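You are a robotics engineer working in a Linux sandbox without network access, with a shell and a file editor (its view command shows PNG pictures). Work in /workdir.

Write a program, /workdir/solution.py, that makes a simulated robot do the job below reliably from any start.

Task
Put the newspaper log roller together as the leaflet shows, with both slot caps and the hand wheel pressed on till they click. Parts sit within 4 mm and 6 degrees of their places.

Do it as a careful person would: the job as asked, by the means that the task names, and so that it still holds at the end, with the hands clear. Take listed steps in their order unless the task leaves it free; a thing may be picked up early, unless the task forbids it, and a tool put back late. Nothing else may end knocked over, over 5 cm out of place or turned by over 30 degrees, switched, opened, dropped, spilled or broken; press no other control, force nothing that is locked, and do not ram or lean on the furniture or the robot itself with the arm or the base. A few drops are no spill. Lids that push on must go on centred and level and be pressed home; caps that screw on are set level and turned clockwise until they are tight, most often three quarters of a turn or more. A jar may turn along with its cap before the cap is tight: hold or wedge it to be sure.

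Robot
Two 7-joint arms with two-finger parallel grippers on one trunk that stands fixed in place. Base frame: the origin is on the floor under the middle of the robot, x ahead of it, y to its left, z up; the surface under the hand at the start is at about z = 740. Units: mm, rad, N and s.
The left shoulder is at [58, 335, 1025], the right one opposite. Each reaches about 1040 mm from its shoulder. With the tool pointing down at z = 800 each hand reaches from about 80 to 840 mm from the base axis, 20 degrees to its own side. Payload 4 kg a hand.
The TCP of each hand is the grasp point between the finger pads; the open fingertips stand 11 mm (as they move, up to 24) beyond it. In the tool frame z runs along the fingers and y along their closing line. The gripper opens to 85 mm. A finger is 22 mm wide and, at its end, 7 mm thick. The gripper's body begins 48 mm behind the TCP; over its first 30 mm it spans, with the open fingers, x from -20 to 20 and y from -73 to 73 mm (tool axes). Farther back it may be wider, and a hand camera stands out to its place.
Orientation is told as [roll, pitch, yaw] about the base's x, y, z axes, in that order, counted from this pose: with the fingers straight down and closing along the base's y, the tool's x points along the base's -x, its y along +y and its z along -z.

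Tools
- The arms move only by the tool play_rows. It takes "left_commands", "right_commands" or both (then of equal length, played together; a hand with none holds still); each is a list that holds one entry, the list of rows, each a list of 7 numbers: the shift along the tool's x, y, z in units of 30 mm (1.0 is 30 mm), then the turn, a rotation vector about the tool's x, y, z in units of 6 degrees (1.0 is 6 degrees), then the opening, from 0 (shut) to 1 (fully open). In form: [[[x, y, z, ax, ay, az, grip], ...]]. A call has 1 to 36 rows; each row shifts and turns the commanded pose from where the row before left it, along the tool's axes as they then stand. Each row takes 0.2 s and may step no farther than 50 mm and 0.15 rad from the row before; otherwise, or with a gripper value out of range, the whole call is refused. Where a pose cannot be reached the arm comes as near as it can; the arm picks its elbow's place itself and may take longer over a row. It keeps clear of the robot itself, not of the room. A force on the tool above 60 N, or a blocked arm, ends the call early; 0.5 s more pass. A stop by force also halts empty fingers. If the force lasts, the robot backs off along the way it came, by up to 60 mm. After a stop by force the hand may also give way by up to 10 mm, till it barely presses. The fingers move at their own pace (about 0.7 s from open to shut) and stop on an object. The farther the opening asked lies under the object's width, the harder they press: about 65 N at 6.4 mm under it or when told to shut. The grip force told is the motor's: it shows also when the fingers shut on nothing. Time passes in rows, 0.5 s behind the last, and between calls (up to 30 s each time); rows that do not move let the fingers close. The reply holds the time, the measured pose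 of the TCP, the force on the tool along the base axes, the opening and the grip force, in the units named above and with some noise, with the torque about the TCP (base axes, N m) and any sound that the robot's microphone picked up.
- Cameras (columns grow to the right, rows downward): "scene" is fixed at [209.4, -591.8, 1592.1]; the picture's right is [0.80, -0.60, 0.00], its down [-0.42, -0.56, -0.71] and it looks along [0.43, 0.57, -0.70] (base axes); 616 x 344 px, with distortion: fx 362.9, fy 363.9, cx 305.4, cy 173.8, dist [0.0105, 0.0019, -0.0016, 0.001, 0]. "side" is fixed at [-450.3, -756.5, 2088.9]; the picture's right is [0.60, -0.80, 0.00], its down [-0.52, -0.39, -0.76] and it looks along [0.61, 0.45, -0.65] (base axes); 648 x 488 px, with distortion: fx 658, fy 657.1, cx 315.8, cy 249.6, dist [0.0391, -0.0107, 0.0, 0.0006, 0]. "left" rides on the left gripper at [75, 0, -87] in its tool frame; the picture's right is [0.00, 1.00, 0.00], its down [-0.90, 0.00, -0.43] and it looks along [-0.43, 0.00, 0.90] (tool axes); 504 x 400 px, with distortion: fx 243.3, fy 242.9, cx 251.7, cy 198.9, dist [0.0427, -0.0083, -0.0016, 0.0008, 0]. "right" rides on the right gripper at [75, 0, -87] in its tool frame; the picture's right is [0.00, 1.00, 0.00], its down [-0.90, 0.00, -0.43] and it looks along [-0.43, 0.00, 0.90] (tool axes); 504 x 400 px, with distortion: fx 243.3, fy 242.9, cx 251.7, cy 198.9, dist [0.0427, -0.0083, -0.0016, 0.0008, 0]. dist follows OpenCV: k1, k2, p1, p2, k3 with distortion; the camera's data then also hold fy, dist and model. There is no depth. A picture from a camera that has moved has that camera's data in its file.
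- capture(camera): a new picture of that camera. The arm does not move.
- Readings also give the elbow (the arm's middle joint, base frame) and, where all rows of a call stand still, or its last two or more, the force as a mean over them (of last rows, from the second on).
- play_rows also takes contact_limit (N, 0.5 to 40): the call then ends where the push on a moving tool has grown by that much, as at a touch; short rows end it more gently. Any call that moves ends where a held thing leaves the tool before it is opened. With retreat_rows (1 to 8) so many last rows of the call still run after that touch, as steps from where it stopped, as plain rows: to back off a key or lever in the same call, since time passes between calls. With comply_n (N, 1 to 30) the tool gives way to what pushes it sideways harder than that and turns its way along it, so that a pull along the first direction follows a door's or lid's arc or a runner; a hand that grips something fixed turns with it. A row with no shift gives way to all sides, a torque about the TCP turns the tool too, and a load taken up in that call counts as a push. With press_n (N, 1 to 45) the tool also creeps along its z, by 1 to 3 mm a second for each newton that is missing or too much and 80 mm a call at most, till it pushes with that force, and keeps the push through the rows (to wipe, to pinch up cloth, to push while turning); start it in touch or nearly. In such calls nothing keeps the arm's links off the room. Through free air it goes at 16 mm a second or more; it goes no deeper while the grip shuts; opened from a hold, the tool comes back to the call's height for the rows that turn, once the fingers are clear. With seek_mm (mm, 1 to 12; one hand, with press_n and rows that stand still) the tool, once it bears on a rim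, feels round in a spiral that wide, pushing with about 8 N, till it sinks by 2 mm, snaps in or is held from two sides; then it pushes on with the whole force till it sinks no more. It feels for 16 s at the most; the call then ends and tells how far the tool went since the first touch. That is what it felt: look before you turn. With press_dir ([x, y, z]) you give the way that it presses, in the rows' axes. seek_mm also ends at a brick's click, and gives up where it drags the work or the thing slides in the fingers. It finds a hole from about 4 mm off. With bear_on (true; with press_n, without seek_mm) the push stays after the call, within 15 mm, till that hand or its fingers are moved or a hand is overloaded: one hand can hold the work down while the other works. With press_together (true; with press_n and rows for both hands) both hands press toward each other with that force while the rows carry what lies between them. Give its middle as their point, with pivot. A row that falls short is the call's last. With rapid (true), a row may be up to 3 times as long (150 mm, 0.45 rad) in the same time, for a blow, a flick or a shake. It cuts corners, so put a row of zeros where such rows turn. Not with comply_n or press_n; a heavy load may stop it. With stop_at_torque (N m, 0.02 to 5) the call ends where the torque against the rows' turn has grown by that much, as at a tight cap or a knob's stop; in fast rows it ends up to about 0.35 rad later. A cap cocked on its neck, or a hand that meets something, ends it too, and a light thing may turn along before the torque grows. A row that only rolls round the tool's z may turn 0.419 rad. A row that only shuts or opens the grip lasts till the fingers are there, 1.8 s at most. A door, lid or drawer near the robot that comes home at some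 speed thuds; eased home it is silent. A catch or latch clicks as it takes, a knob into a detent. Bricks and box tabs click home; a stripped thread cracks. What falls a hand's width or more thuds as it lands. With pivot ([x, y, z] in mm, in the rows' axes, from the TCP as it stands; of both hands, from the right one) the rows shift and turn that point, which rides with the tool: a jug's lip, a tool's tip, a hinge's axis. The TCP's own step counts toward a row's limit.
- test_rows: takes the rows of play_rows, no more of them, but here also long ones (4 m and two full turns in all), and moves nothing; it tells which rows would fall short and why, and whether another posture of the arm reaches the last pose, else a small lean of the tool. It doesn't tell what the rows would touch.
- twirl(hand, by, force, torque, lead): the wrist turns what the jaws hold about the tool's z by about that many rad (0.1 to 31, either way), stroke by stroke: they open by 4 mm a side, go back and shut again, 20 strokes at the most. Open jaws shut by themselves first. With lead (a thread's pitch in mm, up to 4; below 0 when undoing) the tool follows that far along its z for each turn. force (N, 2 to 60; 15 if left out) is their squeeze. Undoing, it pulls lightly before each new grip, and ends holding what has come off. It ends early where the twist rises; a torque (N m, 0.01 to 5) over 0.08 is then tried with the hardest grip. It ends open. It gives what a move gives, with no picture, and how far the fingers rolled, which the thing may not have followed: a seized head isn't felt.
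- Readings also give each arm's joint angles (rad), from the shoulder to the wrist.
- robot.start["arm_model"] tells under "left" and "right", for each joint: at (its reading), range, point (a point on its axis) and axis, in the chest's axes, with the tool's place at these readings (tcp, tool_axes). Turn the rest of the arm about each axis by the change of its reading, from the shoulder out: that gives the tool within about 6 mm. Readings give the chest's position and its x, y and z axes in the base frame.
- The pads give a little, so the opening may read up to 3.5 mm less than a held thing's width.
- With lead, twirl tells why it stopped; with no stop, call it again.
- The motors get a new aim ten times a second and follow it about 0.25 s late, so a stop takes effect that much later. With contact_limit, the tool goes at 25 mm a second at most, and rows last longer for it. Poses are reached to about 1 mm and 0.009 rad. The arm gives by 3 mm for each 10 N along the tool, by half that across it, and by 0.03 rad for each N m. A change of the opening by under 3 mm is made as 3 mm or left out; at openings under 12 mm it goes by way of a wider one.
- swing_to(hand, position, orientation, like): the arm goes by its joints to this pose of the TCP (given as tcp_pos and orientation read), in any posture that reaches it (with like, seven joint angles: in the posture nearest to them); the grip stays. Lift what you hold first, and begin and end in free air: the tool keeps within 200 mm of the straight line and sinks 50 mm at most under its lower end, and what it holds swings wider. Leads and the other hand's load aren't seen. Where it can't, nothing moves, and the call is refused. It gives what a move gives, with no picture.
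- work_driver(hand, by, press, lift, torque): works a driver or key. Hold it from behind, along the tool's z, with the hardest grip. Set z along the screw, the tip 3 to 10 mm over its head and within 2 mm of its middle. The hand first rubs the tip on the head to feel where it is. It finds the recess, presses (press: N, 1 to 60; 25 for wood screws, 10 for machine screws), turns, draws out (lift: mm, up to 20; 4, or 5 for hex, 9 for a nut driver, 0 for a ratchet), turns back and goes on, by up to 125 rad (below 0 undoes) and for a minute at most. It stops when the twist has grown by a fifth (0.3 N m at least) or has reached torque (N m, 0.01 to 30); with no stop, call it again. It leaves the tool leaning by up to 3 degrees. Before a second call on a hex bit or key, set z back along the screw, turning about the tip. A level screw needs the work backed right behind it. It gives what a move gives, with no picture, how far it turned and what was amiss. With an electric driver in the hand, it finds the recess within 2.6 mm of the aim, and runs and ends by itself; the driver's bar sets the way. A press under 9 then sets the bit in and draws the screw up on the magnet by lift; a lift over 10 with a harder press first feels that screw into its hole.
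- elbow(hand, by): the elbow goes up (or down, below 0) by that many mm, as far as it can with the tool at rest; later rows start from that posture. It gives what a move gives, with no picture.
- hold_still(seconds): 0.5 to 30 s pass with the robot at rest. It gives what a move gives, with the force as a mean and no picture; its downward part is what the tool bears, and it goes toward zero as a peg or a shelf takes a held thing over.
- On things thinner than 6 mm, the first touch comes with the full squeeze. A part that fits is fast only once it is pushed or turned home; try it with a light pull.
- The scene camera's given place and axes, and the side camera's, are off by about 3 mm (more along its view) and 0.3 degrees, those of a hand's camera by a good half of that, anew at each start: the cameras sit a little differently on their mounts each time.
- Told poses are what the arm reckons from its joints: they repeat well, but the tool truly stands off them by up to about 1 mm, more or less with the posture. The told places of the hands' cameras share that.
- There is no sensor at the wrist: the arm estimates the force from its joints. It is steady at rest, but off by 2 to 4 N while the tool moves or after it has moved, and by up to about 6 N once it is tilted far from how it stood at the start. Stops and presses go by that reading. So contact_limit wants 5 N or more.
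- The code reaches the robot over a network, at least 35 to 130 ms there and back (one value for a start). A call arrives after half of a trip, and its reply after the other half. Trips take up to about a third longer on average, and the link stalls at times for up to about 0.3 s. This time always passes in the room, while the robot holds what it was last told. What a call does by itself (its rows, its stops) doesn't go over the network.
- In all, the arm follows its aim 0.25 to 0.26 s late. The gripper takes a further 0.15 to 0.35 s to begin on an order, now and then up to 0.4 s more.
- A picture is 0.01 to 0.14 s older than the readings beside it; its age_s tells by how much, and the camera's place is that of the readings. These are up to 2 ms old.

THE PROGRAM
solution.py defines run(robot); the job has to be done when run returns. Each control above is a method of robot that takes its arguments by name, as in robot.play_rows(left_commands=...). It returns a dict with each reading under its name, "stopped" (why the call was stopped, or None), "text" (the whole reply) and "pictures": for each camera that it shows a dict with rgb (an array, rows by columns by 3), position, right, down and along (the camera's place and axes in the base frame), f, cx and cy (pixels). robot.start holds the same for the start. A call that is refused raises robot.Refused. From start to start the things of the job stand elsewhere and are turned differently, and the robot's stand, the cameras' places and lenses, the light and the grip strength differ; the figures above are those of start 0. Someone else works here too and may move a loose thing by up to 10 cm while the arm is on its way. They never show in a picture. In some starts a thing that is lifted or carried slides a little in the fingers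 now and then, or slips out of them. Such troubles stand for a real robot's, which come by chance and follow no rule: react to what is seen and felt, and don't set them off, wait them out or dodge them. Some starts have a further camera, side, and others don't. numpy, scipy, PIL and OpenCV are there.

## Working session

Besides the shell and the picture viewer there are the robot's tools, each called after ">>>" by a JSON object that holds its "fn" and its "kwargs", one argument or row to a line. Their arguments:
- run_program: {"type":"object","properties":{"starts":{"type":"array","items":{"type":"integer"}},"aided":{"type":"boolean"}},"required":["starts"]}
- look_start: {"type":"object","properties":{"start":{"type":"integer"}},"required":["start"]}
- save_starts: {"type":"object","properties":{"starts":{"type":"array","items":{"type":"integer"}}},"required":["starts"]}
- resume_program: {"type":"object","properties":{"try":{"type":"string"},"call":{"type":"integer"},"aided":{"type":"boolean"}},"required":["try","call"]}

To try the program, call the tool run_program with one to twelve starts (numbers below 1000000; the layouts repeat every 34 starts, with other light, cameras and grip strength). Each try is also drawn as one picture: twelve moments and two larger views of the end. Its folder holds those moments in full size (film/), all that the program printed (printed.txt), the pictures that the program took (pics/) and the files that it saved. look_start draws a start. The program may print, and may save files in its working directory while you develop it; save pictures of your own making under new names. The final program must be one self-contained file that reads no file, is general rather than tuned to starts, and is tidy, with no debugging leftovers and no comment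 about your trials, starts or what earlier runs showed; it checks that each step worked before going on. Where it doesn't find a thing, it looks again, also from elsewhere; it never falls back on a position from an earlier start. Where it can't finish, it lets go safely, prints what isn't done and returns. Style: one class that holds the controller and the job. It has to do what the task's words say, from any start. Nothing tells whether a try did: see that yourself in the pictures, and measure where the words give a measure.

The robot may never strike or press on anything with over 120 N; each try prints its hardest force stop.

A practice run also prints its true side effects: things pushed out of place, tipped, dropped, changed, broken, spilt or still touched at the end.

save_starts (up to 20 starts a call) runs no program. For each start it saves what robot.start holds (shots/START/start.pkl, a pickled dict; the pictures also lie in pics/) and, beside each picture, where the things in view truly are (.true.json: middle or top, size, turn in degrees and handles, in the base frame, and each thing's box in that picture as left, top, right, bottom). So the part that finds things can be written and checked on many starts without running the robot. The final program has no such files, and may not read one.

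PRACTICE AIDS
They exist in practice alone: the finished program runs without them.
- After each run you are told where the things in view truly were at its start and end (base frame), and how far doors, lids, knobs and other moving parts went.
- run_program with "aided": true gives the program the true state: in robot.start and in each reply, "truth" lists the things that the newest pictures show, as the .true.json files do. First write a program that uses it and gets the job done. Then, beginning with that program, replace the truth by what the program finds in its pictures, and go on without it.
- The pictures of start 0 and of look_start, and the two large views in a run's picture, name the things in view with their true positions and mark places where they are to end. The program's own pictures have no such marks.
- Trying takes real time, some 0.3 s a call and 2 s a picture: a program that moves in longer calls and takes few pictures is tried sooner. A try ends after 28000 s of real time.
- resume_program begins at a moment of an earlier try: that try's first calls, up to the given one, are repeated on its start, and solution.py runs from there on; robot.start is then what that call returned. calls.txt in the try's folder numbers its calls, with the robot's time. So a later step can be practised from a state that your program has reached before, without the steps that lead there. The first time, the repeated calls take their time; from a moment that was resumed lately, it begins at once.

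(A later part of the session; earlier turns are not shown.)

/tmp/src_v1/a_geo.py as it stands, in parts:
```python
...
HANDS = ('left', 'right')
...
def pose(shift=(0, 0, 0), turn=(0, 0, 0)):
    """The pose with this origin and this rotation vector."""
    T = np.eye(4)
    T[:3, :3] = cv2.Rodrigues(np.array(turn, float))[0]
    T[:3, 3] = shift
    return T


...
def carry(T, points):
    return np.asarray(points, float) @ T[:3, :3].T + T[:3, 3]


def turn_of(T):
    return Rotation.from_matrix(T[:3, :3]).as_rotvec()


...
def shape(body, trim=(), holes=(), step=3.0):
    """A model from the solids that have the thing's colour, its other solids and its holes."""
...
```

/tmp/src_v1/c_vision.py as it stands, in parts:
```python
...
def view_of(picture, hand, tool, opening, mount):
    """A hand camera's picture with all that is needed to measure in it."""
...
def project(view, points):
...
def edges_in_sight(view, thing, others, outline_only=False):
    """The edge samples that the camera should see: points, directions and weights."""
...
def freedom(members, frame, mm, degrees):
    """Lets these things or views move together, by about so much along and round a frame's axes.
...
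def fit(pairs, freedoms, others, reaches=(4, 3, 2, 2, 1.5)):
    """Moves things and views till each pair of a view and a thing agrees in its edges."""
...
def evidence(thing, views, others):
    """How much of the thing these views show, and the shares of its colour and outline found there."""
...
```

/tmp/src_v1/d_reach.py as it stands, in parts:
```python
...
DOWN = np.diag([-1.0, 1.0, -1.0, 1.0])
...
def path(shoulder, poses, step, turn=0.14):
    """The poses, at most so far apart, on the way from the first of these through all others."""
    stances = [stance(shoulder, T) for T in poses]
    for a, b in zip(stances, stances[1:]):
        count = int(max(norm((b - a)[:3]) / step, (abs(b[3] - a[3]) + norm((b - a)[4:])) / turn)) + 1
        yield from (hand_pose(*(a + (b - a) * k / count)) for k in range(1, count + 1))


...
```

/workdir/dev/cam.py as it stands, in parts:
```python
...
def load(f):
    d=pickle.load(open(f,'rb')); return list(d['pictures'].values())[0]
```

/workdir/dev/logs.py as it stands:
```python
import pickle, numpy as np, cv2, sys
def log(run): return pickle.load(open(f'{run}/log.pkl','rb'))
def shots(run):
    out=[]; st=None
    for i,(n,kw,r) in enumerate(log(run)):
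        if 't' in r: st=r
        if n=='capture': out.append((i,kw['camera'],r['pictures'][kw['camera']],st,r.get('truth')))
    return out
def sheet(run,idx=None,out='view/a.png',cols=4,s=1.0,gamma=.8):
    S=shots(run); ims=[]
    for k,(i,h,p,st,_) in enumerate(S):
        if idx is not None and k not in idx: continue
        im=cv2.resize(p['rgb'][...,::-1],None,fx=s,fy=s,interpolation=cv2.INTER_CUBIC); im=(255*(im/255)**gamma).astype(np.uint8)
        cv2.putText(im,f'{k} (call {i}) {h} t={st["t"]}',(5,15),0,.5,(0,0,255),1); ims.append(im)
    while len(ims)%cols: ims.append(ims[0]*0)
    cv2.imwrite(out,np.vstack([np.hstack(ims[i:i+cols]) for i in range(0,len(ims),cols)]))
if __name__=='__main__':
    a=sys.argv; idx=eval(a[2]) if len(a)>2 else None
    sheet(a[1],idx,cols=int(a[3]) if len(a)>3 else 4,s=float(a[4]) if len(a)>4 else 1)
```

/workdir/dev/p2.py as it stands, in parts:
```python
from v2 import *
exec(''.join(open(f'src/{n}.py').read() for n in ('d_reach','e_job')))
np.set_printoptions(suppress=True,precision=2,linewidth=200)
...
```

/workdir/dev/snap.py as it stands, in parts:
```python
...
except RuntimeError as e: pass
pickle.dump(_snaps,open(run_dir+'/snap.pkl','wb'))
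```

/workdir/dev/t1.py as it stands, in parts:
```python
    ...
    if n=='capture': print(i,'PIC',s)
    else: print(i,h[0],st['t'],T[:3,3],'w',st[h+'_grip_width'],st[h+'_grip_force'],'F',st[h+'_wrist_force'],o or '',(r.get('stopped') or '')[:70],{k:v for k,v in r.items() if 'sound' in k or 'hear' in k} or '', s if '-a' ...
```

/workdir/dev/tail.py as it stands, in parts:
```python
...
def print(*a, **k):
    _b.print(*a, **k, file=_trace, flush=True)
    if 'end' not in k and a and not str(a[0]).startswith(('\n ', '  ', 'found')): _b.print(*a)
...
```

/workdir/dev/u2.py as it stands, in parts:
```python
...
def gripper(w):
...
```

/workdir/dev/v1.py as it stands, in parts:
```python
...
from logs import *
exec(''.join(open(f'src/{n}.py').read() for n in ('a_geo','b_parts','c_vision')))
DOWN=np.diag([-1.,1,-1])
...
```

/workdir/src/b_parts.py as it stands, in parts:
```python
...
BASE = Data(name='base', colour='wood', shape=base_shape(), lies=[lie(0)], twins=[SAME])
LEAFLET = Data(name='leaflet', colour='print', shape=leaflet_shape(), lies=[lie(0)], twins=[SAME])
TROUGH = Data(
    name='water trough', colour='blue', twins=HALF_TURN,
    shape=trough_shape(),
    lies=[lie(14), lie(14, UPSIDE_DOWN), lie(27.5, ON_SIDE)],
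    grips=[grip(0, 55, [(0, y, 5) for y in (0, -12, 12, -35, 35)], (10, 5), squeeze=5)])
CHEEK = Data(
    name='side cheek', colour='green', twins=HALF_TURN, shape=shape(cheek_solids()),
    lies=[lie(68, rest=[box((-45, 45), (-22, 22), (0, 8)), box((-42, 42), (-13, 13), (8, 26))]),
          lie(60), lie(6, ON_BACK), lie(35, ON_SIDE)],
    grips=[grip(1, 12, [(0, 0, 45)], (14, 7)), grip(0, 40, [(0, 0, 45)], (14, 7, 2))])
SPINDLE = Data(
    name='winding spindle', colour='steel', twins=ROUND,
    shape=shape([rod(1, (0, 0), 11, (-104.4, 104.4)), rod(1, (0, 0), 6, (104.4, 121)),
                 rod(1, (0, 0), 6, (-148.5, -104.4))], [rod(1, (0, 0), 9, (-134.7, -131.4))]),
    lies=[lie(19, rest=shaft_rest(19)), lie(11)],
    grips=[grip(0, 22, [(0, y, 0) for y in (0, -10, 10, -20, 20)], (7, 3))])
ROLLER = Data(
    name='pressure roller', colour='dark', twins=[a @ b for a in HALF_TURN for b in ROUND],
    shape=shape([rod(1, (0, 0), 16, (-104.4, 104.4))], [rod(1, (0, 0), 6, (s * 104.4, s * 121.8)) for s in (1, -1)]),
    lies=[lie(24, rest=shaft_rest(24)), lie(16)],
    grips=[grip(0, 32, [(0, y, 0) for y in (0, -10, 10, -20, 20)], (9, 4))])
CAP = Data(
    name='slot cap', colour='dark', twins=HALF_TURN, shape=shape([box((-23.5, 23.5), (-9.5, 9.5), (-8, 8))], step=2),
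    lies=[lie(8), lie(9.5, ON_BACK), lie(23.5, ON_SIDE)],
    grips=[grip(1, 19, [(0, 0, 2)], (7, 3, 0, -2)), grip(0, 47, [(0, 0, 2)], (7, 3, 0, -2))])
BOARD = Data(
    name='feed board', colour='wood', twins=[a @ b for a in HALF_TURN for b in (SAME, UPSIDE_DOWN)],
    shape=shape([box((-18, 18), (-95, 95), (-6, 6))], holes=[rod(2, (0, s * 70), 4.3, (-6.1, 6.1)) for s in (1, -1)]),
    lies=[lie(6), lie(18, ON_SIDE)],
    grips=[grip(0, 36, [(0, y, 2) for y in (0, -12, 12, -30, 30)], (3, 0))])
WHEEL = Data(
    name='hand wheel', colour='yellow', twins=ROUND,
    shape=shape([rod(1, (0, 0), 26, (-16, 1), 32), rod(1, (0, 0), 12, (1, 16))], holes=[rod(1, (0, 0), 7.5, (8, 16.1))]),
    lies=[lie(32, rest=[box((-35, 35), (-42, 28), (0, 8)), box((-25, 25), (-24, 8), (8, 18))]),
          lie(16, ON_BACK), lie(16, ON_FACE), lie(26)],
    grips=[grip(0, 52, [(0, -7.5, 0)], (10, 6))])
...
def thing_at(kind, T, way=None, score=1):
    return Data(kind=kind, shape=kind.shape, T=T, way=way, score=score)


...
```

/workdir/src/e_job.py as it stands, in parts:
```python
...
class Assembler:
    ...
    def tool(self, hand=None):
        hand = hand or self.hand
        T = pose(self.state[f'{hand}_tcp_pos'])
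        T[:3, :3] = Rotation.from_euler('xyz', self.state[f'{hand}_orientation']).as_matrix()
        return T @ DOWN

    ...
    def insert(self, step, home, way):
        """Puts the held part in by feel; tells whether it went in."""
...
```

```bash
cd /workdir && cat > dev/s0.py <<'EOF'
# snapshots of a run, as objects
import sys,time,glob; sys.path.insert(0,'dev')
from logs import *
exec(''.join(open(f'src/{n}.py').read() for n in ('a_geo','b_parts','c_vision','d_reach','e_job')))
np.set_printoptions(suppress=True,precision=1,linewidth=200)
KINDS={k.name:k for k in (TROUGH,CHEEK,WHEEL,ROLLER,SPINDLE,BOARD,CAP,BASE,LEAFLET)}
def tool_of(st,h):
    T=pose(st[h+'_tcp_pos']); T[:3,:3]=Rotation.from_euler('xyz',st[h+'_orientation']).as_matrix(); return T@DOWN
def heavy(d):
    if d is None: return None
    if 'rest' in d: return Data(shape=KINDS[d['rest']].lies[0].rest,T=d['T'])
    k=KINDS[d['kind']]
    if 'gripped' in d: return Data(kind=k,shape=k.shape,hold=k.grips[d['hold']],gripped=d['gripped'],in_hand=d['in_hand'])
    return thing_at(k,d['T'],None if d['way'] is None else k.lies[d['way']])
def snaps(run,keep=lambda d:True):
    L=log(run)
    for n,d in enumerate(pickle.load(open(run+'/snap.pkl','rb'))):
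        d['n']=n
        if not keep(d): continue
        h=d['hand']; r=L[d['call']][2]; st=next(x[2] for x in L[d['call']::-1] if 't' in x[2]); p=r['pictures'][h]
        v=view_of(p,h,tool_of(st,h),st[h+'_grip_width'],d['mounts'][h]); v.rgb=p['rgb']
        yield Data(run=run,n=n,call=d['call'],by=d['by'],hand=h,view=v,tool=v.gripper.T,st=st,truth=r.get('truth') or [],held=heavy(d['held']),mounts=d['mounts'],**{k:[heavy(x) for x in d[k]] for k in('machine','scenery','loose')})
def middle(kind,T): return carry(T,(0,-14,0) if kind is SPINDLE else (0,0,0))
def true_of(s,kind,T):
    c=[t for t in s.truth if t['name']==kind.name]
    return min(c,key=lambda t:norm(t['centre']-middle(kind,T))) if c else None
def true_base(s): 
    p=s.machine[0].T[:3,3]; return np.array([round((p[0]-640)/50)*50+640,round(p[1]/50)*50,740.])
def draw(v,things,s=2,others=None,gamma=.8,at=None,size=100):
    im=cv2.resize(v.rgb[...,::-1],None,fx=s,fy=s,interpolation=cv2.INTER_CUBIC); im=(255*(im/255)**gamma).astype(np.uint8)
    for t in things:
        P,_,_=edges_in_sight(v,t,things if others is None else others)
        if len(P):
            for u in project(v,P): cv2.circle(im,tuple(np.round(((u+.5)*s-.5)*16).astype(int)),12,(0,0,255),-1,cv2.LINE_AA,4)
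    if at is not None:
        x,y=(project(v,np.array([at],float))[0]*s).astype(int); r=size*s; im=np.pad(im,((r,r),(r,r),(0,0)))[max(y,0):max(y,0)+2*r,max(x,0):max(x,0)+2*r]
        im=np.pad(im,((0,2*r-im.shape[0]),(0,2*r-im.shape[1]),(0,0)))
    return np.ascontiguousarray(im)
def label(im,t): cv2.putText(im,t,(4,14),0,.45,(0,255,255),1); return im
def tile(ims,cols,out='view/a.png'):
    ims=list(ims)
    while len(ims)%cols: ims.append(ims[0]*0)
    cv2.imwrite(out,np.vstack([np.hstack(ims[i:i+cols]) for i in range(0,len(ims),cols)]))
EOF
cat > dev/s1.py <<'EOF'
# true slides in the fingers
from s0 import *
for run in sys.argv[1:]:
    print(run); last=None
    for s in snaps(run,lambda d:d['by'] in('pick','measure_load','place')):
        if s.held is None:
            last=s if s.by=='pick' else None; continue
        k=s.held.kind; t=true_of(s,k,s.tool@s.held.gripped)
        if t is None: continue
        if last:
            t0=true_of(last,k,last.tool@s.held.gripped); p0=carry(inv(last.tool),t0['centre']); last=None
            print(f'\n  {k.name[-6:]:6s} {s.hand[0]} grip err',p0-middle(k,s.held.gripped),'slide',end='')
        print(' ',carry(inv(s.tool),t['centre'])-p0,t['tilt'],end='')
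    print()
EOF
python3 dev/s1.py runs/017_start{0,1,2,4,5} | sed 's/\[ */[/g; s/  */ /g'
```

```text
runs/017_start0

 trough l grip err [-2.9 0.3 -0.2] slide [0.2 -0.1 0.5] 1 [-0.3 0.3 -0.3] 0 [-0.1 0.1 -0.5] 1 [0.3 0.4 -0.7] 2 [0.2 0.5 -0.2] 1
 cheek l grip err [-0.9 0.1 0.5] slide [-0.5 -0.2 0.1] 0 [0.3 0.3 -0.1] 0 [-0.7 0.1 -0.9] 1
 cheek l grip err [-0.8 0.4 0.4] slide [-0. -0.2 -0.3] 0 [0.2 -0.7 0.2] 0 [-0.5 -0.6 0.2] 0
 pindle l grip err [-2.4 0.3 0.4] slide [0.3 0.8 -0.1] 90 [0.5 0.7 0.1] 90 [0.8 -0.1 -0.4] 90 [-0.2 -0.3 -0.6] 90 [-0. -0.1 0. ] 90
 roller r grip err [-3.7 -0.5 -1. ] slide [0.5 0.4 1.3] 89 [1.1 1.1 0.3] 88 [0.4 0.7 0.5] 93 [0.9 0.6 0.4] 88 [0.9 0.8 1. ] 90
 ot cap r grip err [-0.7 -0.1 0.4] slide [-0.7 -0.4 0.3] 0 [-0.8 -0.4 0.3] 5 [-1.3 0.7 0.1] 0 [-0.6 -0.4 0.2] 0
 ot cap l grip err [-1.5 0.7 0.8] slide [0.7 -1.3 0.3] 0 [0.2 -0.2 -0.3] 0 [0.4 -0.9 -0.4] 1
 board l grip err [-2.5 0.5 0.6] slide [0.8 0.4 -0.7] 0 [1. -0.3 0.1] 0 [0.8 0.2 -0.1] 1
 wheel r grip err [-0. -0.3 0.9] slide [-0. 0.9 0.2] 90 [-0.7 0.3 -0.4] 90 [-0.2 0.5 -0.1] 90
runs/017_start1

 trough r grip err [0.1 0.1 0.3] slide [-0.5 0.1 -0.3] 1 [0.5 0.4 0.6] 3 [0.4 0.3 0.3] 0 [0.4 0.2 0.3] 0
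 cheek l grip err [-0.5 -0.3 0.2] slide [1. -0.7 -1. ] 0 [-0.1 0.1 -0.5] 1 [-0.8 0.8 -1. ] 1
 cheek l grip err [0.4 0.5 -0.1] slide [-0.2 -0.7 -0.4] 0 [-0.5 -0.5 -0.8] 0 [-2.2 0. -1.1] 1
 pindle r grip err [-1.9 0. 0.9] slide [0.4 -0.4 0.6] 90 [0.7 -0.4 0.2] 90 [0.6 -0.2 -0.4] 93 [0.7 0.6 0.3] 90 [1. 0.1 -0.1] 90
 roller r grip err [-3.2 0.4 -0.6] slide [-0.3 -0.4 0.9] 90 [-0.1 -0.7 0.5] 90 [-0.1 -0.6 0.9] 90
 ot cap r grip err [0.3 0.3 -0.2] slide [0.3 -0.7 0. ] 0 [0.7 0.3 -0.2] 4 [0.4 0. 0. ] 0 [0.4 0.1 0. ] 1
 ot cap l grip err [-0.6 0. -0.2] slide [0. -0.3 -0.8] 1 [-0.3 -0.1 -0.5] 0 [-0.2 0.4 -0.6] 4 [0. -0.2 0.5] 1 [0.3 0.3 0. ] 0
 board l grip err [-1. -0.3 -0.4] slide [-0.5 0.6 0.3] 0 [-0.3 0.9 0.3] 1 [0.6 0.3 0.4] 2
 wheel r grip err [0.1 0. 0.6] slide [-1.7 0. 1.5] 90 [-0. 1.1 0.1] 90 [-0.2 0.1 -0.1] 90 [-0.4 0.3 0.3] 90 [0.3 0.3 -0.4] 90
runs/017_start2

 trough r grip err [2.1 0.4 0.6] slide [0.4 0.1 -0.4] 0 [-0. 0.3 0.2] 0 [-0.1 -0.3 -0. ] 0 [0.2 -0.5 -0.1] 0 [0.7 -0.1 -0.6] 0
 cheek l grip err [-2. 0.1 -1.4] slide [1.1 -0.3 -0.1] 0 [1.4 -1.2 0.3] 0 [1.4 -1. 0.1] 0 [1.5 -1. -0. ] 1
 cheek l grip err [-1.7 0.1 0.4] slide [0.4 -1.1 0.3] 0 [0.2 -0.3 -0.1] 0 [0.9 -0.5 -0.2] 1 [0.9 -1.1 0.6] 1
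 pindle r grip err [-0.8 -0.3 0.8] slide [-0.3 0. 0. ] 90 [-1.4 -0.3 -0.4] 91 [-0.7 0.8 0.2] 90 [-0.2 0.7 0.2] 90 [-0.7 0.6 0.1] 90
 roller r grip err [-1.2 0.2 -0. ] slide [0.8 -0.3 0.3] 90 [0.3 -0.3 -0.1] 89 [0.6 -0.5 0.9] 90
 ot cap r grip err [-0.5 0.1 -0.6] slide [-0.1 0.6 0.1] 0 [0.2 0.3 0.6] 1 [0.4 -0.2 0.3] 1
 ot cap l grip err [-2.3 0.8 0.6] slide [0.1 -1.1 -0. ] 0 [0.2 -1.4 0.2] 1 [0.3 -1.5 -0.7] 1
 board l grip err [3.5 0.7 -0. ] slide [-0.4 -0.5 1.4] 0 [-1.2 -1. 0.5] 0 [-1.1 -1. -0.4] 1
 wheel r grip err [-0.1 -0.2 0.1] slide [-0.2 0.8 0.3] 90 [-0.5 -0.1 -0.8] 90 [-0.3 0.7 -0.4] 90
runs/017_start4

 trough l grip err [-2. 0.5 0.6] slide [1. -0.1 2.1] 0 [0.5 -0.2 2. ] 1 [0.3 0.5 2.5] 0
 cheek l grip err [0.4 1.2 -0.1] slide [-0.8 0. 0.2] 0 [-1.1 -0.2 -0.5] 1 [-0.7 -0.8 -0.2] 0 [-0.5 -0.7 -0.3] 0
 cheek l grip err [-0.6 0.7 0.2] slide [-0.7 -0.3 -0.2] 0 [-1.1 0. 0.2] 0 [-0.9 -0.5 -0.2] 0 [-1.3 0.4 0.3] 0
 pindle l grip err [-1.1 0.3 0.1] slide [0.9 -0. 1.7] 83 [1.5 0.4 1.5] 88 [1. 0.7 1.1] 88 [1.1 0.2 1.7] 83 [0.5 0.1 1.3] 90
 roller r grip err [-0.4 0. 0. ] slide [-0.3 -0.2 0.9] 90 [-0.4 -0.3 0.8] 90 [0.3 -0.2 0.6] 87 [-0.1 0. 1. ] 90 [0.2 -0.6 -0.2] 90
 ot cap l grip err [0.1 0.7 1.3] slide [-1.8 -0.6 -0.8] 0 [-1.9 -0.2 -0.8] 0 [-2. -0.5 -0.3] 4 [-2.2 -0.8 -0.4] 0 [-1.8 -0.2 -0.3] 0
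 ot cap l grip err [-0.5 0.7 0.1] slide [-0.3 -0.2 3.5] 0 [-1.3 -0.4 3.3] 4 [0.2 -0.4 3.2] 0 [-0.8 -0.4 3.5] 0
 board l grip err [-2.4 0.6 0.2] slide [1. -0.1 0.3] 0 [1.2 0.3 -0.6] 0 [1.1 0.3 0.4] 1 [0.4 0.1 0.6] 1
 wheel r grip err [-0.6 -0.3 1. ] slide [-0.8 0.4 -0.7] 90 [-0.1 0.4 -0.3] 90 [-0.4 -0.3 -0.9] 90
runs/017_start5

 trough l grip err [0.4 1. 0.1] slide [-0.4 -0.8 -0.2] 8 [0.6 -0.5 0.3] 8 [0.3 0. 0.6] 8 [0.1 0.3 -0.3] 8 [0.7 -1. -1.3] 1
 cheek l grip err [-0.2 0.2 -0.1] slide [0.7 -0.2 -0.7] 0 [0.6 -0.1 -0.5] 0 [0.3 -0.7 0.2] 0
 cheek l grip err [-0.5 -0. 0.9] slide [0.2 -0.2 0.3] 0 [0.8 -0.3 -0. ] 0 [-0.1 -0. -0.4] 0
 pindle r grip err [0.4 -1. 0.3] slide [-1.1 1.2 -0.3] 90 [-0.6 0.5 0.4] 91 [-0.3 0.9 0.4] 90
 roller r grip err [0.5 -0.5 0.2] slide [0.3 1.1 0.7] 90 [1.3 0.4 0.3] 90 [0.7 0.3 0.4] 90
 ot cap r grip err [-0.3 -1. 0.3] slide [0.1 0.2 -0.1] 0 [0.1 -0.5 0.8] 1 [0.6 0.3 -0.1] 0 [0.2 0.6 -0.4] 4 [-0.1 0.5 -0. ] 0
 ot cap l grip err [0.3 0.2 0.2] slide [0.1 -0. -0.3] 0 [-0.4 -0.1 -0.4] 0 [0. -0.4 0. ] 0
 board l grip err [1.1 -0.1 0.1] slide [-0.4 0.6 -0.7] 1 [0.1 0.1 0. ] 0 [-0.8 0.1 -0.3] 1
 wheel r grip err [-0.8 0.4 0.7] slide [0. 0.1 -0.6] 90 [0.1 -0.5 -0.4] 90 [0.1 0.1 0. ] 90 [1. -0.4 -0.4] 90 [0.7 -0.5 -0.7] 90
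```

```bash
cd /workdir && cat > dev/s2.py <<'EOF'
# in-hand estimate relative to the machine, against truth
from s0 import *
import collections
def simple(s,mm,deg,reaches=(5,3,2,1.5)):
    part=thing_at(s.held.kind,s.tool@s.held.gripped)
    fit([(s.view,part)],[freedom([part],s.tool,mm,deg)],s.scenery+s.loose,reaches); return part
def drift(s,part,mm=(1.5,1.5,.7)):
    m=[Data(**vars(t)) for t in s.machine]
    fit([(s.view,t) for t in m],[freedom(m,m[0].T,mm,(.1,.1,.4))],m+[part]+s.scenery+s.loose); return m[0].T
METHODS=dict(none=lambda s:thing_at(s.held.kind,s.tool@s.held.gripped),
  xonly=lambda s:simple(s,(3,.3,.01),(.01,.01,.01)),
  xz=lambda s:simple(s,(3,.3,3),(.3,.5,.3)))
if __name__=='__main__':
  E=collections.defaultdict(list)
  for run in sys.argv[1:]:
    for s in snaps(run,lambda d:d['by']=='measure_load'):
        k=s.held.kind; t=true_of(s,k,s.tool@s.held.gripped); B=None
        if t is None: continue
        for name,m in METHODS.items():
            p=m(s); B=drift(s,p) if B is None else B
            e=middle(k,p.T)-t['centre']; d=B[:3,3]-true_base(s); R=s.tool[:3,:3]
            E[k.name,name].append(np.r_[R.T@e,R.T@(e-d),evidence(p,[s.view],s.scenery+s.loose).score*10])
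  for key,v in E.items(): v=np.array(v); print(f'{key[0][-7:]:8s}{key[1]:6s}',len(v),'abs mean',v[:,:3].mean(0),'sd',v[:,:3].std(0),' rel mean',v[:,3:6].mean(0),'sd',v[:,3:6].std(0),'ev',v[:,6].mean().round(1),v[:,6].min().round(1))
EOF
OMP_NUM_THREADS=1 python3 dev/s2.py runs/017_start{0,1,2,4,5}
```

```text
 trough none   17 abs mean [ 0.1 -0.5 -0.5] sd [1.9 0.3 0.9]  rel mean [ 0.3 -0.4 -0.4] sd [2.2 1.4 1.4] ev 6.2 3.2
 trough xonly  17 abs mean [ 0.2 -0.3 -0.5] sd [2.  0.4 0.9]  rel mean [ 0.4 -0.3 -0.4] sd [2.4 1.6 1.4] ev 7.2 5.7
 trough xz     17 abs mean [ 0.1 -0.4 -0.8] sd [2.  0.4 1. ]  rel mean [ 0.3 -0.3 -0.7] sd [2.3 1.6 1.3] ev 7.5 5.7
e cheek none   24 abs mean [0.6 0.1 0.1] sd [0.6 0.6 0.7]  rel mean [-0.5 -0.  -1.2] sd [0.5 0.7 0.9] ev 7.5 5.7
e cheek xonly  24 abs mean [0.7 0.1 0.1] sd [0.7 0.5 0.7]  rel mean [-0.3  0.1 -1.2] sd [0.7 0.6 0.9] ev 7.9 7.0
e cheek xz     24 abs mean [0.6 0.2 0.4] sd [0.8 0.5 0.8]  rel mean [-0.5  0.1 -0.9] sd [0.8 0.5 0.8] ev 7.9 6.9
spindle none   18 abs mean [ 1.1 -0.3 -0.8] sd [0.8 0.5 0.6]  rel mean [ 1.2  1.  -1.1] sd [0.9 0.6 1. ] ev 5.5 2.4
spindle xonly  18 abs mean [ 1.2 -0.3 -0.8] sd [0.7 0.6 0.6]  rel mean [ 1.3  1.  -1.1] sd [0.7 0.6 1. ] ev 7.3 4.7
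spindle xz     18 abs mean [ 0.9 -0.4 -3. ] sd [0.7 0.5 2. ]  rel mean [ 1.   0.9 -3.3] sd [0.7 0.5 1.9] ev 8.0 6.1
 roller none   14 abs mean [ 1.4 -0.  -0.2] sd [1.7 0.3 0.6]  rel mean [ 0.9 -0.4 -0.6] sd [1.5 0.4 0.8] ev 6.9 5.8
 roller xonly  14 abs mean [ 1.4 -0.  -0.2] sd [2.  0.3 0.6]  rel mean [ 0.9 -0.4 -0.6] sd [1.8 0.4 0.8] ev 7.4 6.0
 roller xz     14 abs mean [1.4 0.1 0.1] sd [1.9 0.4 0.9]  rel mean [ 0.9 -0.3 -0.2] sd [1.7 0.4 1. ] ev 7.6 6.0
lot cap none   29 abs mean [ 0.8  0.  -0.5] sd [0.9 0.5 1.1]  rel mean [-0.1 -0.1 -1.3] sd [0.8 0.7 1.4] ev 5.6 3.2
lot cap xonly  29 abs mean [ 0.7  0.  -0.5] sd [0.8 0.5 1.1]  rel mean [-0.2 -0.1 -1.3] sd [0.6 0.7 1.4] ev 6.3 3.3
lot cap xz     29 abs mean [-0.6  0.1  1.8] sd [0.9 0.5 1.7]  rel mean [-1.4 -0.1  1. ] sd [0.7 0.7 1.8] ev 8.1 3.3
d board none   11 abs mean [ 0.2 -0.4 -0.2] sd [1.7 0.4 0.5]  rel mean [ 0.5  1.1 -0.5] sd [1.6 0.8 0.8] ev 6.2 4.0
d board xonly  11 abs mean [ 0.3 -0.5 -0.2] sd [1.5 0.6 0.5]  rel mean [ 0.6  1.  -0.5] sd [1.4 1.  0.8] ev 8.4 5.1
d board xz     11 abs mean [-0.  -0.6  0.7] sd [1.8 0.6 0.4]  rel mean [0.3 1.  0.5] sd [1.7 1.1 0.7] ev 8.7 6.8
d wheel none   14 abs mean [ 0.5 -0.3 -0.6] sd [0.5 0.4 0.6]  rel mean [ 0.5 -1.8 -0.7] sd [0.6 0.9 0.6] ev 6.0 4.1
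d wheel xonly  14 abs mean [ 0.4 -0.1 -0.6] sd [0.5 0.4 0.6]  rel mean [ 0.4 -1.7 -0.7] sd [0.7 0.9 0.6] ev 6.7 4.4
d wheel xz     14 abs mean [ 0.  -0.1 -0. ] sd [0.5 0.3 0.5]  rel mean [-0.  -1.7 -0.2] sd [0.5 0.9 0.4] ev 7.2 4.5
```

```bash
cd /workdir && cat > dev/s3.py <<'EOF'
# camera mount error left after the program's calibration, judged by true poses
from s0 import *
np.set_printoptions(precision=2)
def true_pose(kind,t):
    yaw=t['yaw']+(90 if kind in(TROUGH,BOARD) else 0 if kind is WHEEL else 90 if kind in(CAP,CHEEK,LEAFLET) else 180)
    T=pose(t['centre'],(0,0,np.radians(yaw)))
    return T@pose((0,14,0)) if kind is SPINDLE else T
def true_things(s):
    out=[]
    for t in s.truth:
        k=KINDS.get(t['name'])
        if k and k not in(LEAFLET,SPINDLE,WHEEL) and abs(t['centre'][2]-740-k.lies[0].T[2,3])<.6 and t['tilt'] in(0,90): out.append(thing_at(k,true_pose(k,t),k.lies[0]))
    return out
if __name__=='__main__':
  for run in sys.argv[1:]:
    S=list(snaps(run)); M=S[-1].mounts; B=thing_at(BASE,pose(true_base(S[-1]))); print(run,'base est',S[-1].machine[0].T[:3,3],np.degrees(turn_of(S[-1].machine[0].T)[2]).round(2))
    for s in S[:10]: s.view.T=s.view.T@M[s.hand]
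    for h in HANDS:
        own=[s for s in S if s.hand==h and s.held is None and len(s.machine)<4]+[s for s in S if s.hand==h and s.held is None and len(s.machine)>=4 and s.by=='pick']
        pairs=[]; parts={}
        for s in own:
            for t in true_things(s):
                t=parts.setdefault(tuple(t.T[:3,3]),t); pairs.append((s.view,t))
            if len(s.machine)<2: pairs.append((s.view,B))
        vs=[s.view for s in own]
        fr=[freedom(vs,None,(2,2,4),.3)]+[freedom([p],p.T,(.3,.3,0),(0,0,.3)) for p in parts.values()]+[freedom([v],None,.4,.03) for v in vs]
        mv=fit(pairs,fr,[B],(3,3,2,2,1.5))
        R=inv(vs[0].gripper.T)@vs[0].T
        print('  ',h,'calibrated',M[h][:3,3],np.degrees(turn_of(M[h])),' left over',mv[0,:3],np.degrees(mv[0,3:]),' in tool axes',R[:3,:3]@mv[0,:3],len(vs))
EOF
OMP_NUM_THREADS=1 python3 dev/s3.py runs/017_start{0,1,2} > /tmp/a & OMP_NUM_THREADS=1 python3 dev/s3.py runs/017_start{4,5}; wait; cat /tmp/a
```

```text
runs/017_start4 base est [641.53   0.14 740.  ] -0.02
   left calibrated [-1.59  0.92 -0.9 ] [0.02 0.11 0.27]  left over [ 0.49  0.13 -1.04] [-0.13 -0.12 -0.08]  in tool axes [ 0.33  0.49 -1.  ] 31
   right calibrated [-1.09  1.23  1.6 ] [-0.03  0.14  0.11]  left over [ 0.42  0.61 -0.64] [-0.08 -0.03 -0.  ]  in tool axes [-0.27  0.42 -0.84] 11
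runs/017_start5 base est [690.29  49.36 740.  ] -0.05
   left calibrated [-0.95  1.18 -3.03] [0.05 0.07 0.04]  left over [ 0.47 -0.18 -0.87] [-0.13 -0.13 -0.09]  in tool axes [ 0.54  0.47 -0.71] 23
   right calibrated [0.29 1.12 0.31] [ 0.02 -0.12 -0.07]  left over [-0.72 -0.17 -1.42] [-0.07  0.1  -0.11]  in tool axes [ 0.76 -0.73 -1.21] 17
runs/017_start0 base est [642.14   0.53 740.  ] -0.0
   left calibrated [0.15 1.38 0.81] [ 0.25 -0.18  0.18]  left over [-0.48  0.3   0.18] [-0.16  0.07  0.01]  in tool axes [-0.35 -0.48  0.03] 28
   right calibrated [0.18 0.61 0.84] [ 0.01 -0.    0.08]  left over [-0.11 -0.08 -0.52] [-0.21  0.09 -0.03]  in tool axes [ 0.3  -0.11 -0.43] 14
runs/017_start1 base est [642.11  -0.02 740.  ] 0.06
   left calibrated [-1.44 -1.26 -0.39] [0.22 0.08 0.06]  left over [ 0.28  0.31 -0.97] [-0.09 -0.14  0.02]  in tool axes [ 0.13  0.28 -1.01] 19
   right calibrated [-0.89  0.3   2.91] [0.16 0.16 0.08]  left over [ 0.33  0.13 -0.6 ] [-0.08 -0.03  0.07]  in tool axes [ 0.14  0.33 -0.6 ] 21
runs/017_start2 base est [642.13 -99.4  740.  ] -0.2
   left calibrated [ 0.06  1.17 -1.02] [ 0.31  0.14 -0.16]  left over [ 0.07  0.83 -1.12] [-0.21 -0.03 -0.09]  in tool axes [-0.27  0.07 -1.37] 19
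   right calibrated [ 0.15 -0.3   2.52] [ 0.16  0.08 -0.01]  left over [-0.05 -0.2   0.04] [-0.1   0.07 -0.18]  in tool axes [ 0.17 -0.05  0.12] 21
```

```bash
cd /workdir && cat > dev/s4.py <<'EOF'
from s3 import *
ims=[]
for run,names in (('runs/017_start0',('water trough','pressure roller','feed board')),('runs/017_start2',('water trough','pressure roller','feed board'))):
    for s in snaps(run,lambda d:d['by']=='pick'):
        if s.view.opening>60 or s.st[s.hand+'_grip_force']<10: continue
        p=min(s.loose,key=lambda p:norm(p.T[:3,3]-s.tool[:3,3]))
        if p.kind.name not in names: continue
        t=true_of(s,p.kind,p.T); tp=thing_at(p.kind,true_pose(p.kind,t))
        print(run,p.kind.name,'est-true in tool',s.tool[:3,:3].T@(p.T-tp.T)[:3,3])
        ims.append(label(draw(s.view,[tp],3,at=carry(s.tool,(55,0,15)),size=110),f'{run[-6:]} {p.kind.name} true'))
tile(ims,3)
EOF
OMP_NUM_THREADS=1 python3 dev/s4.py
```

```text
runs/017_start0 water trough est-true in tool [2.54 0.13 0.27]
runs/017_start0 pressure roller est-true in tool [3.79 0.4  0.38]
runs/017_start0 feed board est-true in tool [ 2.2  -0.75  0.  ]
runs/017_start2 water trough est-true in tool [-2.15 -1.35 -0.24]
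runs/017_start2 pressure roller est-true in tool [ 1.45 -0.2   0.01]
runs/017_start2 feed board est-true in tool [-3.42 -0.41 -0.01]
```

View /workdir/view/a.png

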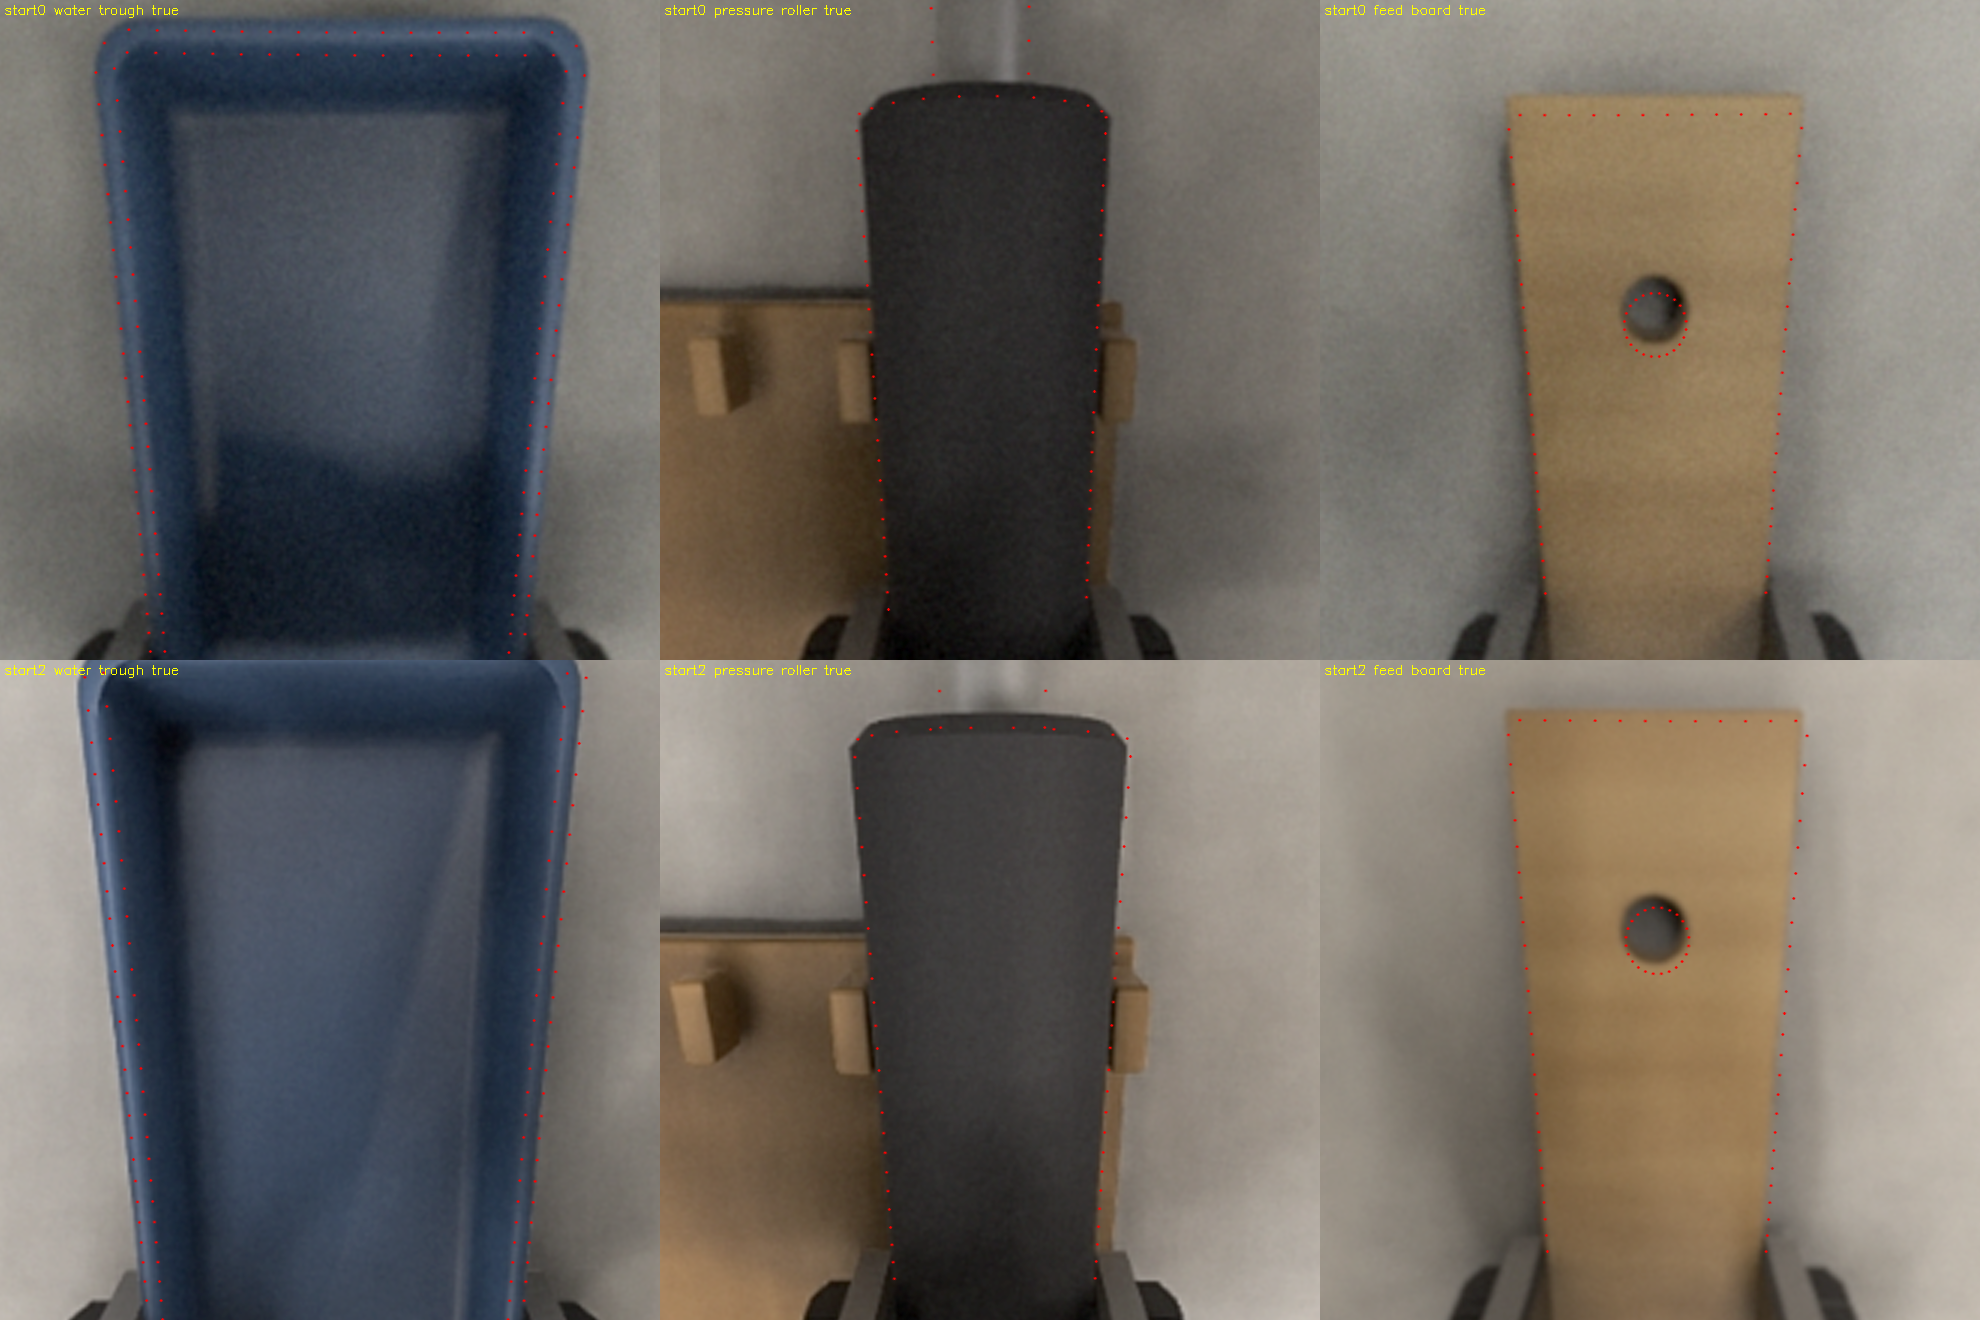

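```bash
cd /workdir && cat > dev/s5.py <<'EOF'
from s3 import *
for run in sys.argv[1:]:
    S=list(snaps(run)); M=S[-1].mounts; B=thing_at(BASE,pose(true_base(S[-1]))); v=S[0].view; print(run,'base est',S[-1].machine[0].T[:3,3],v.focus,v.centre,np.round(v.lens,3).tolist())
    for s in S[:10]: s.view.T=s.view.T@M[s.hand]
    for h in HANDS:
      for label_,own in (('close',[s for s in S if s.hand==h and s.by=='pick']),('survey',[s for s in S[:10] if s.hand==h])):
        pairs=[]; parts={}
        for s in own:
            for t in true_things(s):
                if label_=='survey' or norm(t.T[:3,3]-s.tool[:3,3])<130: t=parts.setdefault(tuple(t.T[:3,3]),t); pairs.append((s.view,t))
            if label_=='survey': pairs.append((s.view,B))
        vs=[s.view for s in own]
        fr=[freedom(vs,None,(2,2,4),.3)]+[freedom([p],p.T,(.3,.3,0),(0,0,.3)) for p in parts.values()]+[freedom([v],None,.3,.03) for v in vs]
        mv=fit(pairs,fr,[B],(10,8,6,4,3,3,2,2,1.5))
        R=inv(vs[0].gripper.T)@vs[0].T
        print('  ',h,label_,'calibrated',R[:3,:3]@M[h][:3,3],np.degrees(turn_of(M[h])),' left over',R[:3,:3]@mv[0,:3],np.degrees(mv[0,3:]),len(vs))
EOF
OMP_NUM_THREADS=1 python3 dev/s5.py runs/017_start{0,1,2} > /tmp/a & OMP_NUM_THREADS=1 python3 dev/s5.py runs/017_start{4,5}; wait; cat /tmp/a
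```

```text
runs/017_start4 base est [641.53   0.14 740.  ] [243.3 242.9] [251.7 198.9] [0.043, -0.008, -0.002, 0.001, 0.0]
   left close calibrated [-0.43 -1.6  -1.21] [0.02 0.11 0.27]  left over [ 0.89  0.55 -1.2 ] [-0.24 -0.08 -0.09] 23
   left survey calibrated [-0.43 -1.59 -1.21] [0.02 0.11 0.27]  left over [-0.04  0.99 -1.2 ] [-0.14 -0.17 -0.08] 5
   right close calibrated [-1.8  -1.09  0.91] [-0.03  0.14  0.11]  left over [ 0.11 -0.22 -0.93] [-0.18  0.05  0.05] 6
   right survey calibrated [-1.8  -1.09  0.92] [-0.03  0.14  0.11]  left over [-0.89  0.15 -0.88] [-0.03 -0.01 -0.02] 5
runs/017_start5 base est [690.29  49.36 740.  ] [243.3 242.9] [251.7 198.9] [0.043, -0.008, -0.002, 0.001, 0.0]
   left close calibrated [ 0.24 -0.95 -3.24] [0.05 0.07 0.04]  left over [ 0.51  0.36 -0.82] [-0.11 -0.09 -0.04] 15
   left survey calibrated [ 0.24 -0.95 -3.24] [0.05 0.07 0.04]  left over [ 0.04  0.5  -1.11] [-0.07 -0.16 -0.11] 5
   right close calibrated [-1.14  0.29 -0.2 ] [ 0.02 -0.12 -0.07]  left over [ 1.   -1.38 -1.81] [-0.21  0.02 -0.17] 12
   right survey calibrated [-1.14  0.29 -0.2 ] [ 0.02 -0.12 -0.07]  left over [ 0.83 -0.39 -1.59] [-0.06  0.07 -0.12] 5
runs/017_start0 base est [642.14   0.53 740.  ] [243.3 242.9] [251.7 198.9] [0.043, -0.008, -0.002, 0.001, 0.0]
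   left close calibrated [-1.6   0.14  0.14] [ 0.25 -0.18  0.18]  left over [-0.69 -0.52  0.14] [-0.25  0.08  0.1 ] 20
   left survey calibrated [-1.6   0.14  0.14] [ 0.25 -0.18  0.18]  left over [-1.19 -0.13 -0.3 ] [-0.13  0.02  0.01] 5
   right close calibrated [-0.91  0.18  0.49] [ 0.01 -0.    0.08]  left over [ 0.35 -0.22 -0.34] [-0.35  0.15 -0.19] 9
   right survey calibrated [-0.91  0.18  0.49] [ 0.01 -0.    0.08]  left over [-0.03  0.15  0.04] [-0.25  0.04 -0.03] 5
runs/017_start1 base est [642.11  -0.02 740.  ] [243.3 242.9] [251.7 198.9] [0.043, -0.008, -0.002, 0.001, 0.0]
   left close calibrated [ 1.3  -1.44  0.2 ] [0.22 0.08 0.06]  left over [ 0.64 -0.01 -1.1 ] [-0.2   0.01 -0.13] 12
   left survey calibrated [ 1.31 -1.44  0.19] [0.22 0.08 0.06]  left over [-0.31  0.74 -1.26] [-0.07 -0.18  0.02] 5
   right close calibrated [-1.53 -0.88  2.5 ] [0.16 0.16 0.08]  left over [ 0.43  0.09 -0.36] [-0.2   0.01  0.03] 15
   right survey calibrated [-1.52 -0.87  2.51] [0.16 0.16 0.08]  left over [-0.21  0.53 -1.11] [-0.02 -0.03  0.06] 5
runs/017_start2 base est [642.13 -99.4  740.  ] [243.3 242.9] [251.7 198.9] [0.043, -0.008, -0.002, 0.001, 0.0]
   left close calibrated [-0.61  0.06 -1.42] [ 0.31  0.14 -0.16]  left over [-0.56  0.16 -1.65] [-0.25 -0.01  0.03] 12
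   left survey calibrated [-0.61  0.06 -1.42] [ 0.31  0.14 -0.16]  left over [-0.78 -0.18 -1.78] [-0.29  0.01 -0.18] 5
   right close calibrated [-0.82  0.16  2.41] [ 0.16  0.08 -0.01]  left over [0.17 0.5  0.58] [-0.26 -0.07  0.12] 15
   right survey calibrated [-0.81  0.16  2.41] [ 0.16  0.08 -0.01]  left over [-0.45 -0.01 -0.15] [-0.07  0.07 -0.2 ] 5
```

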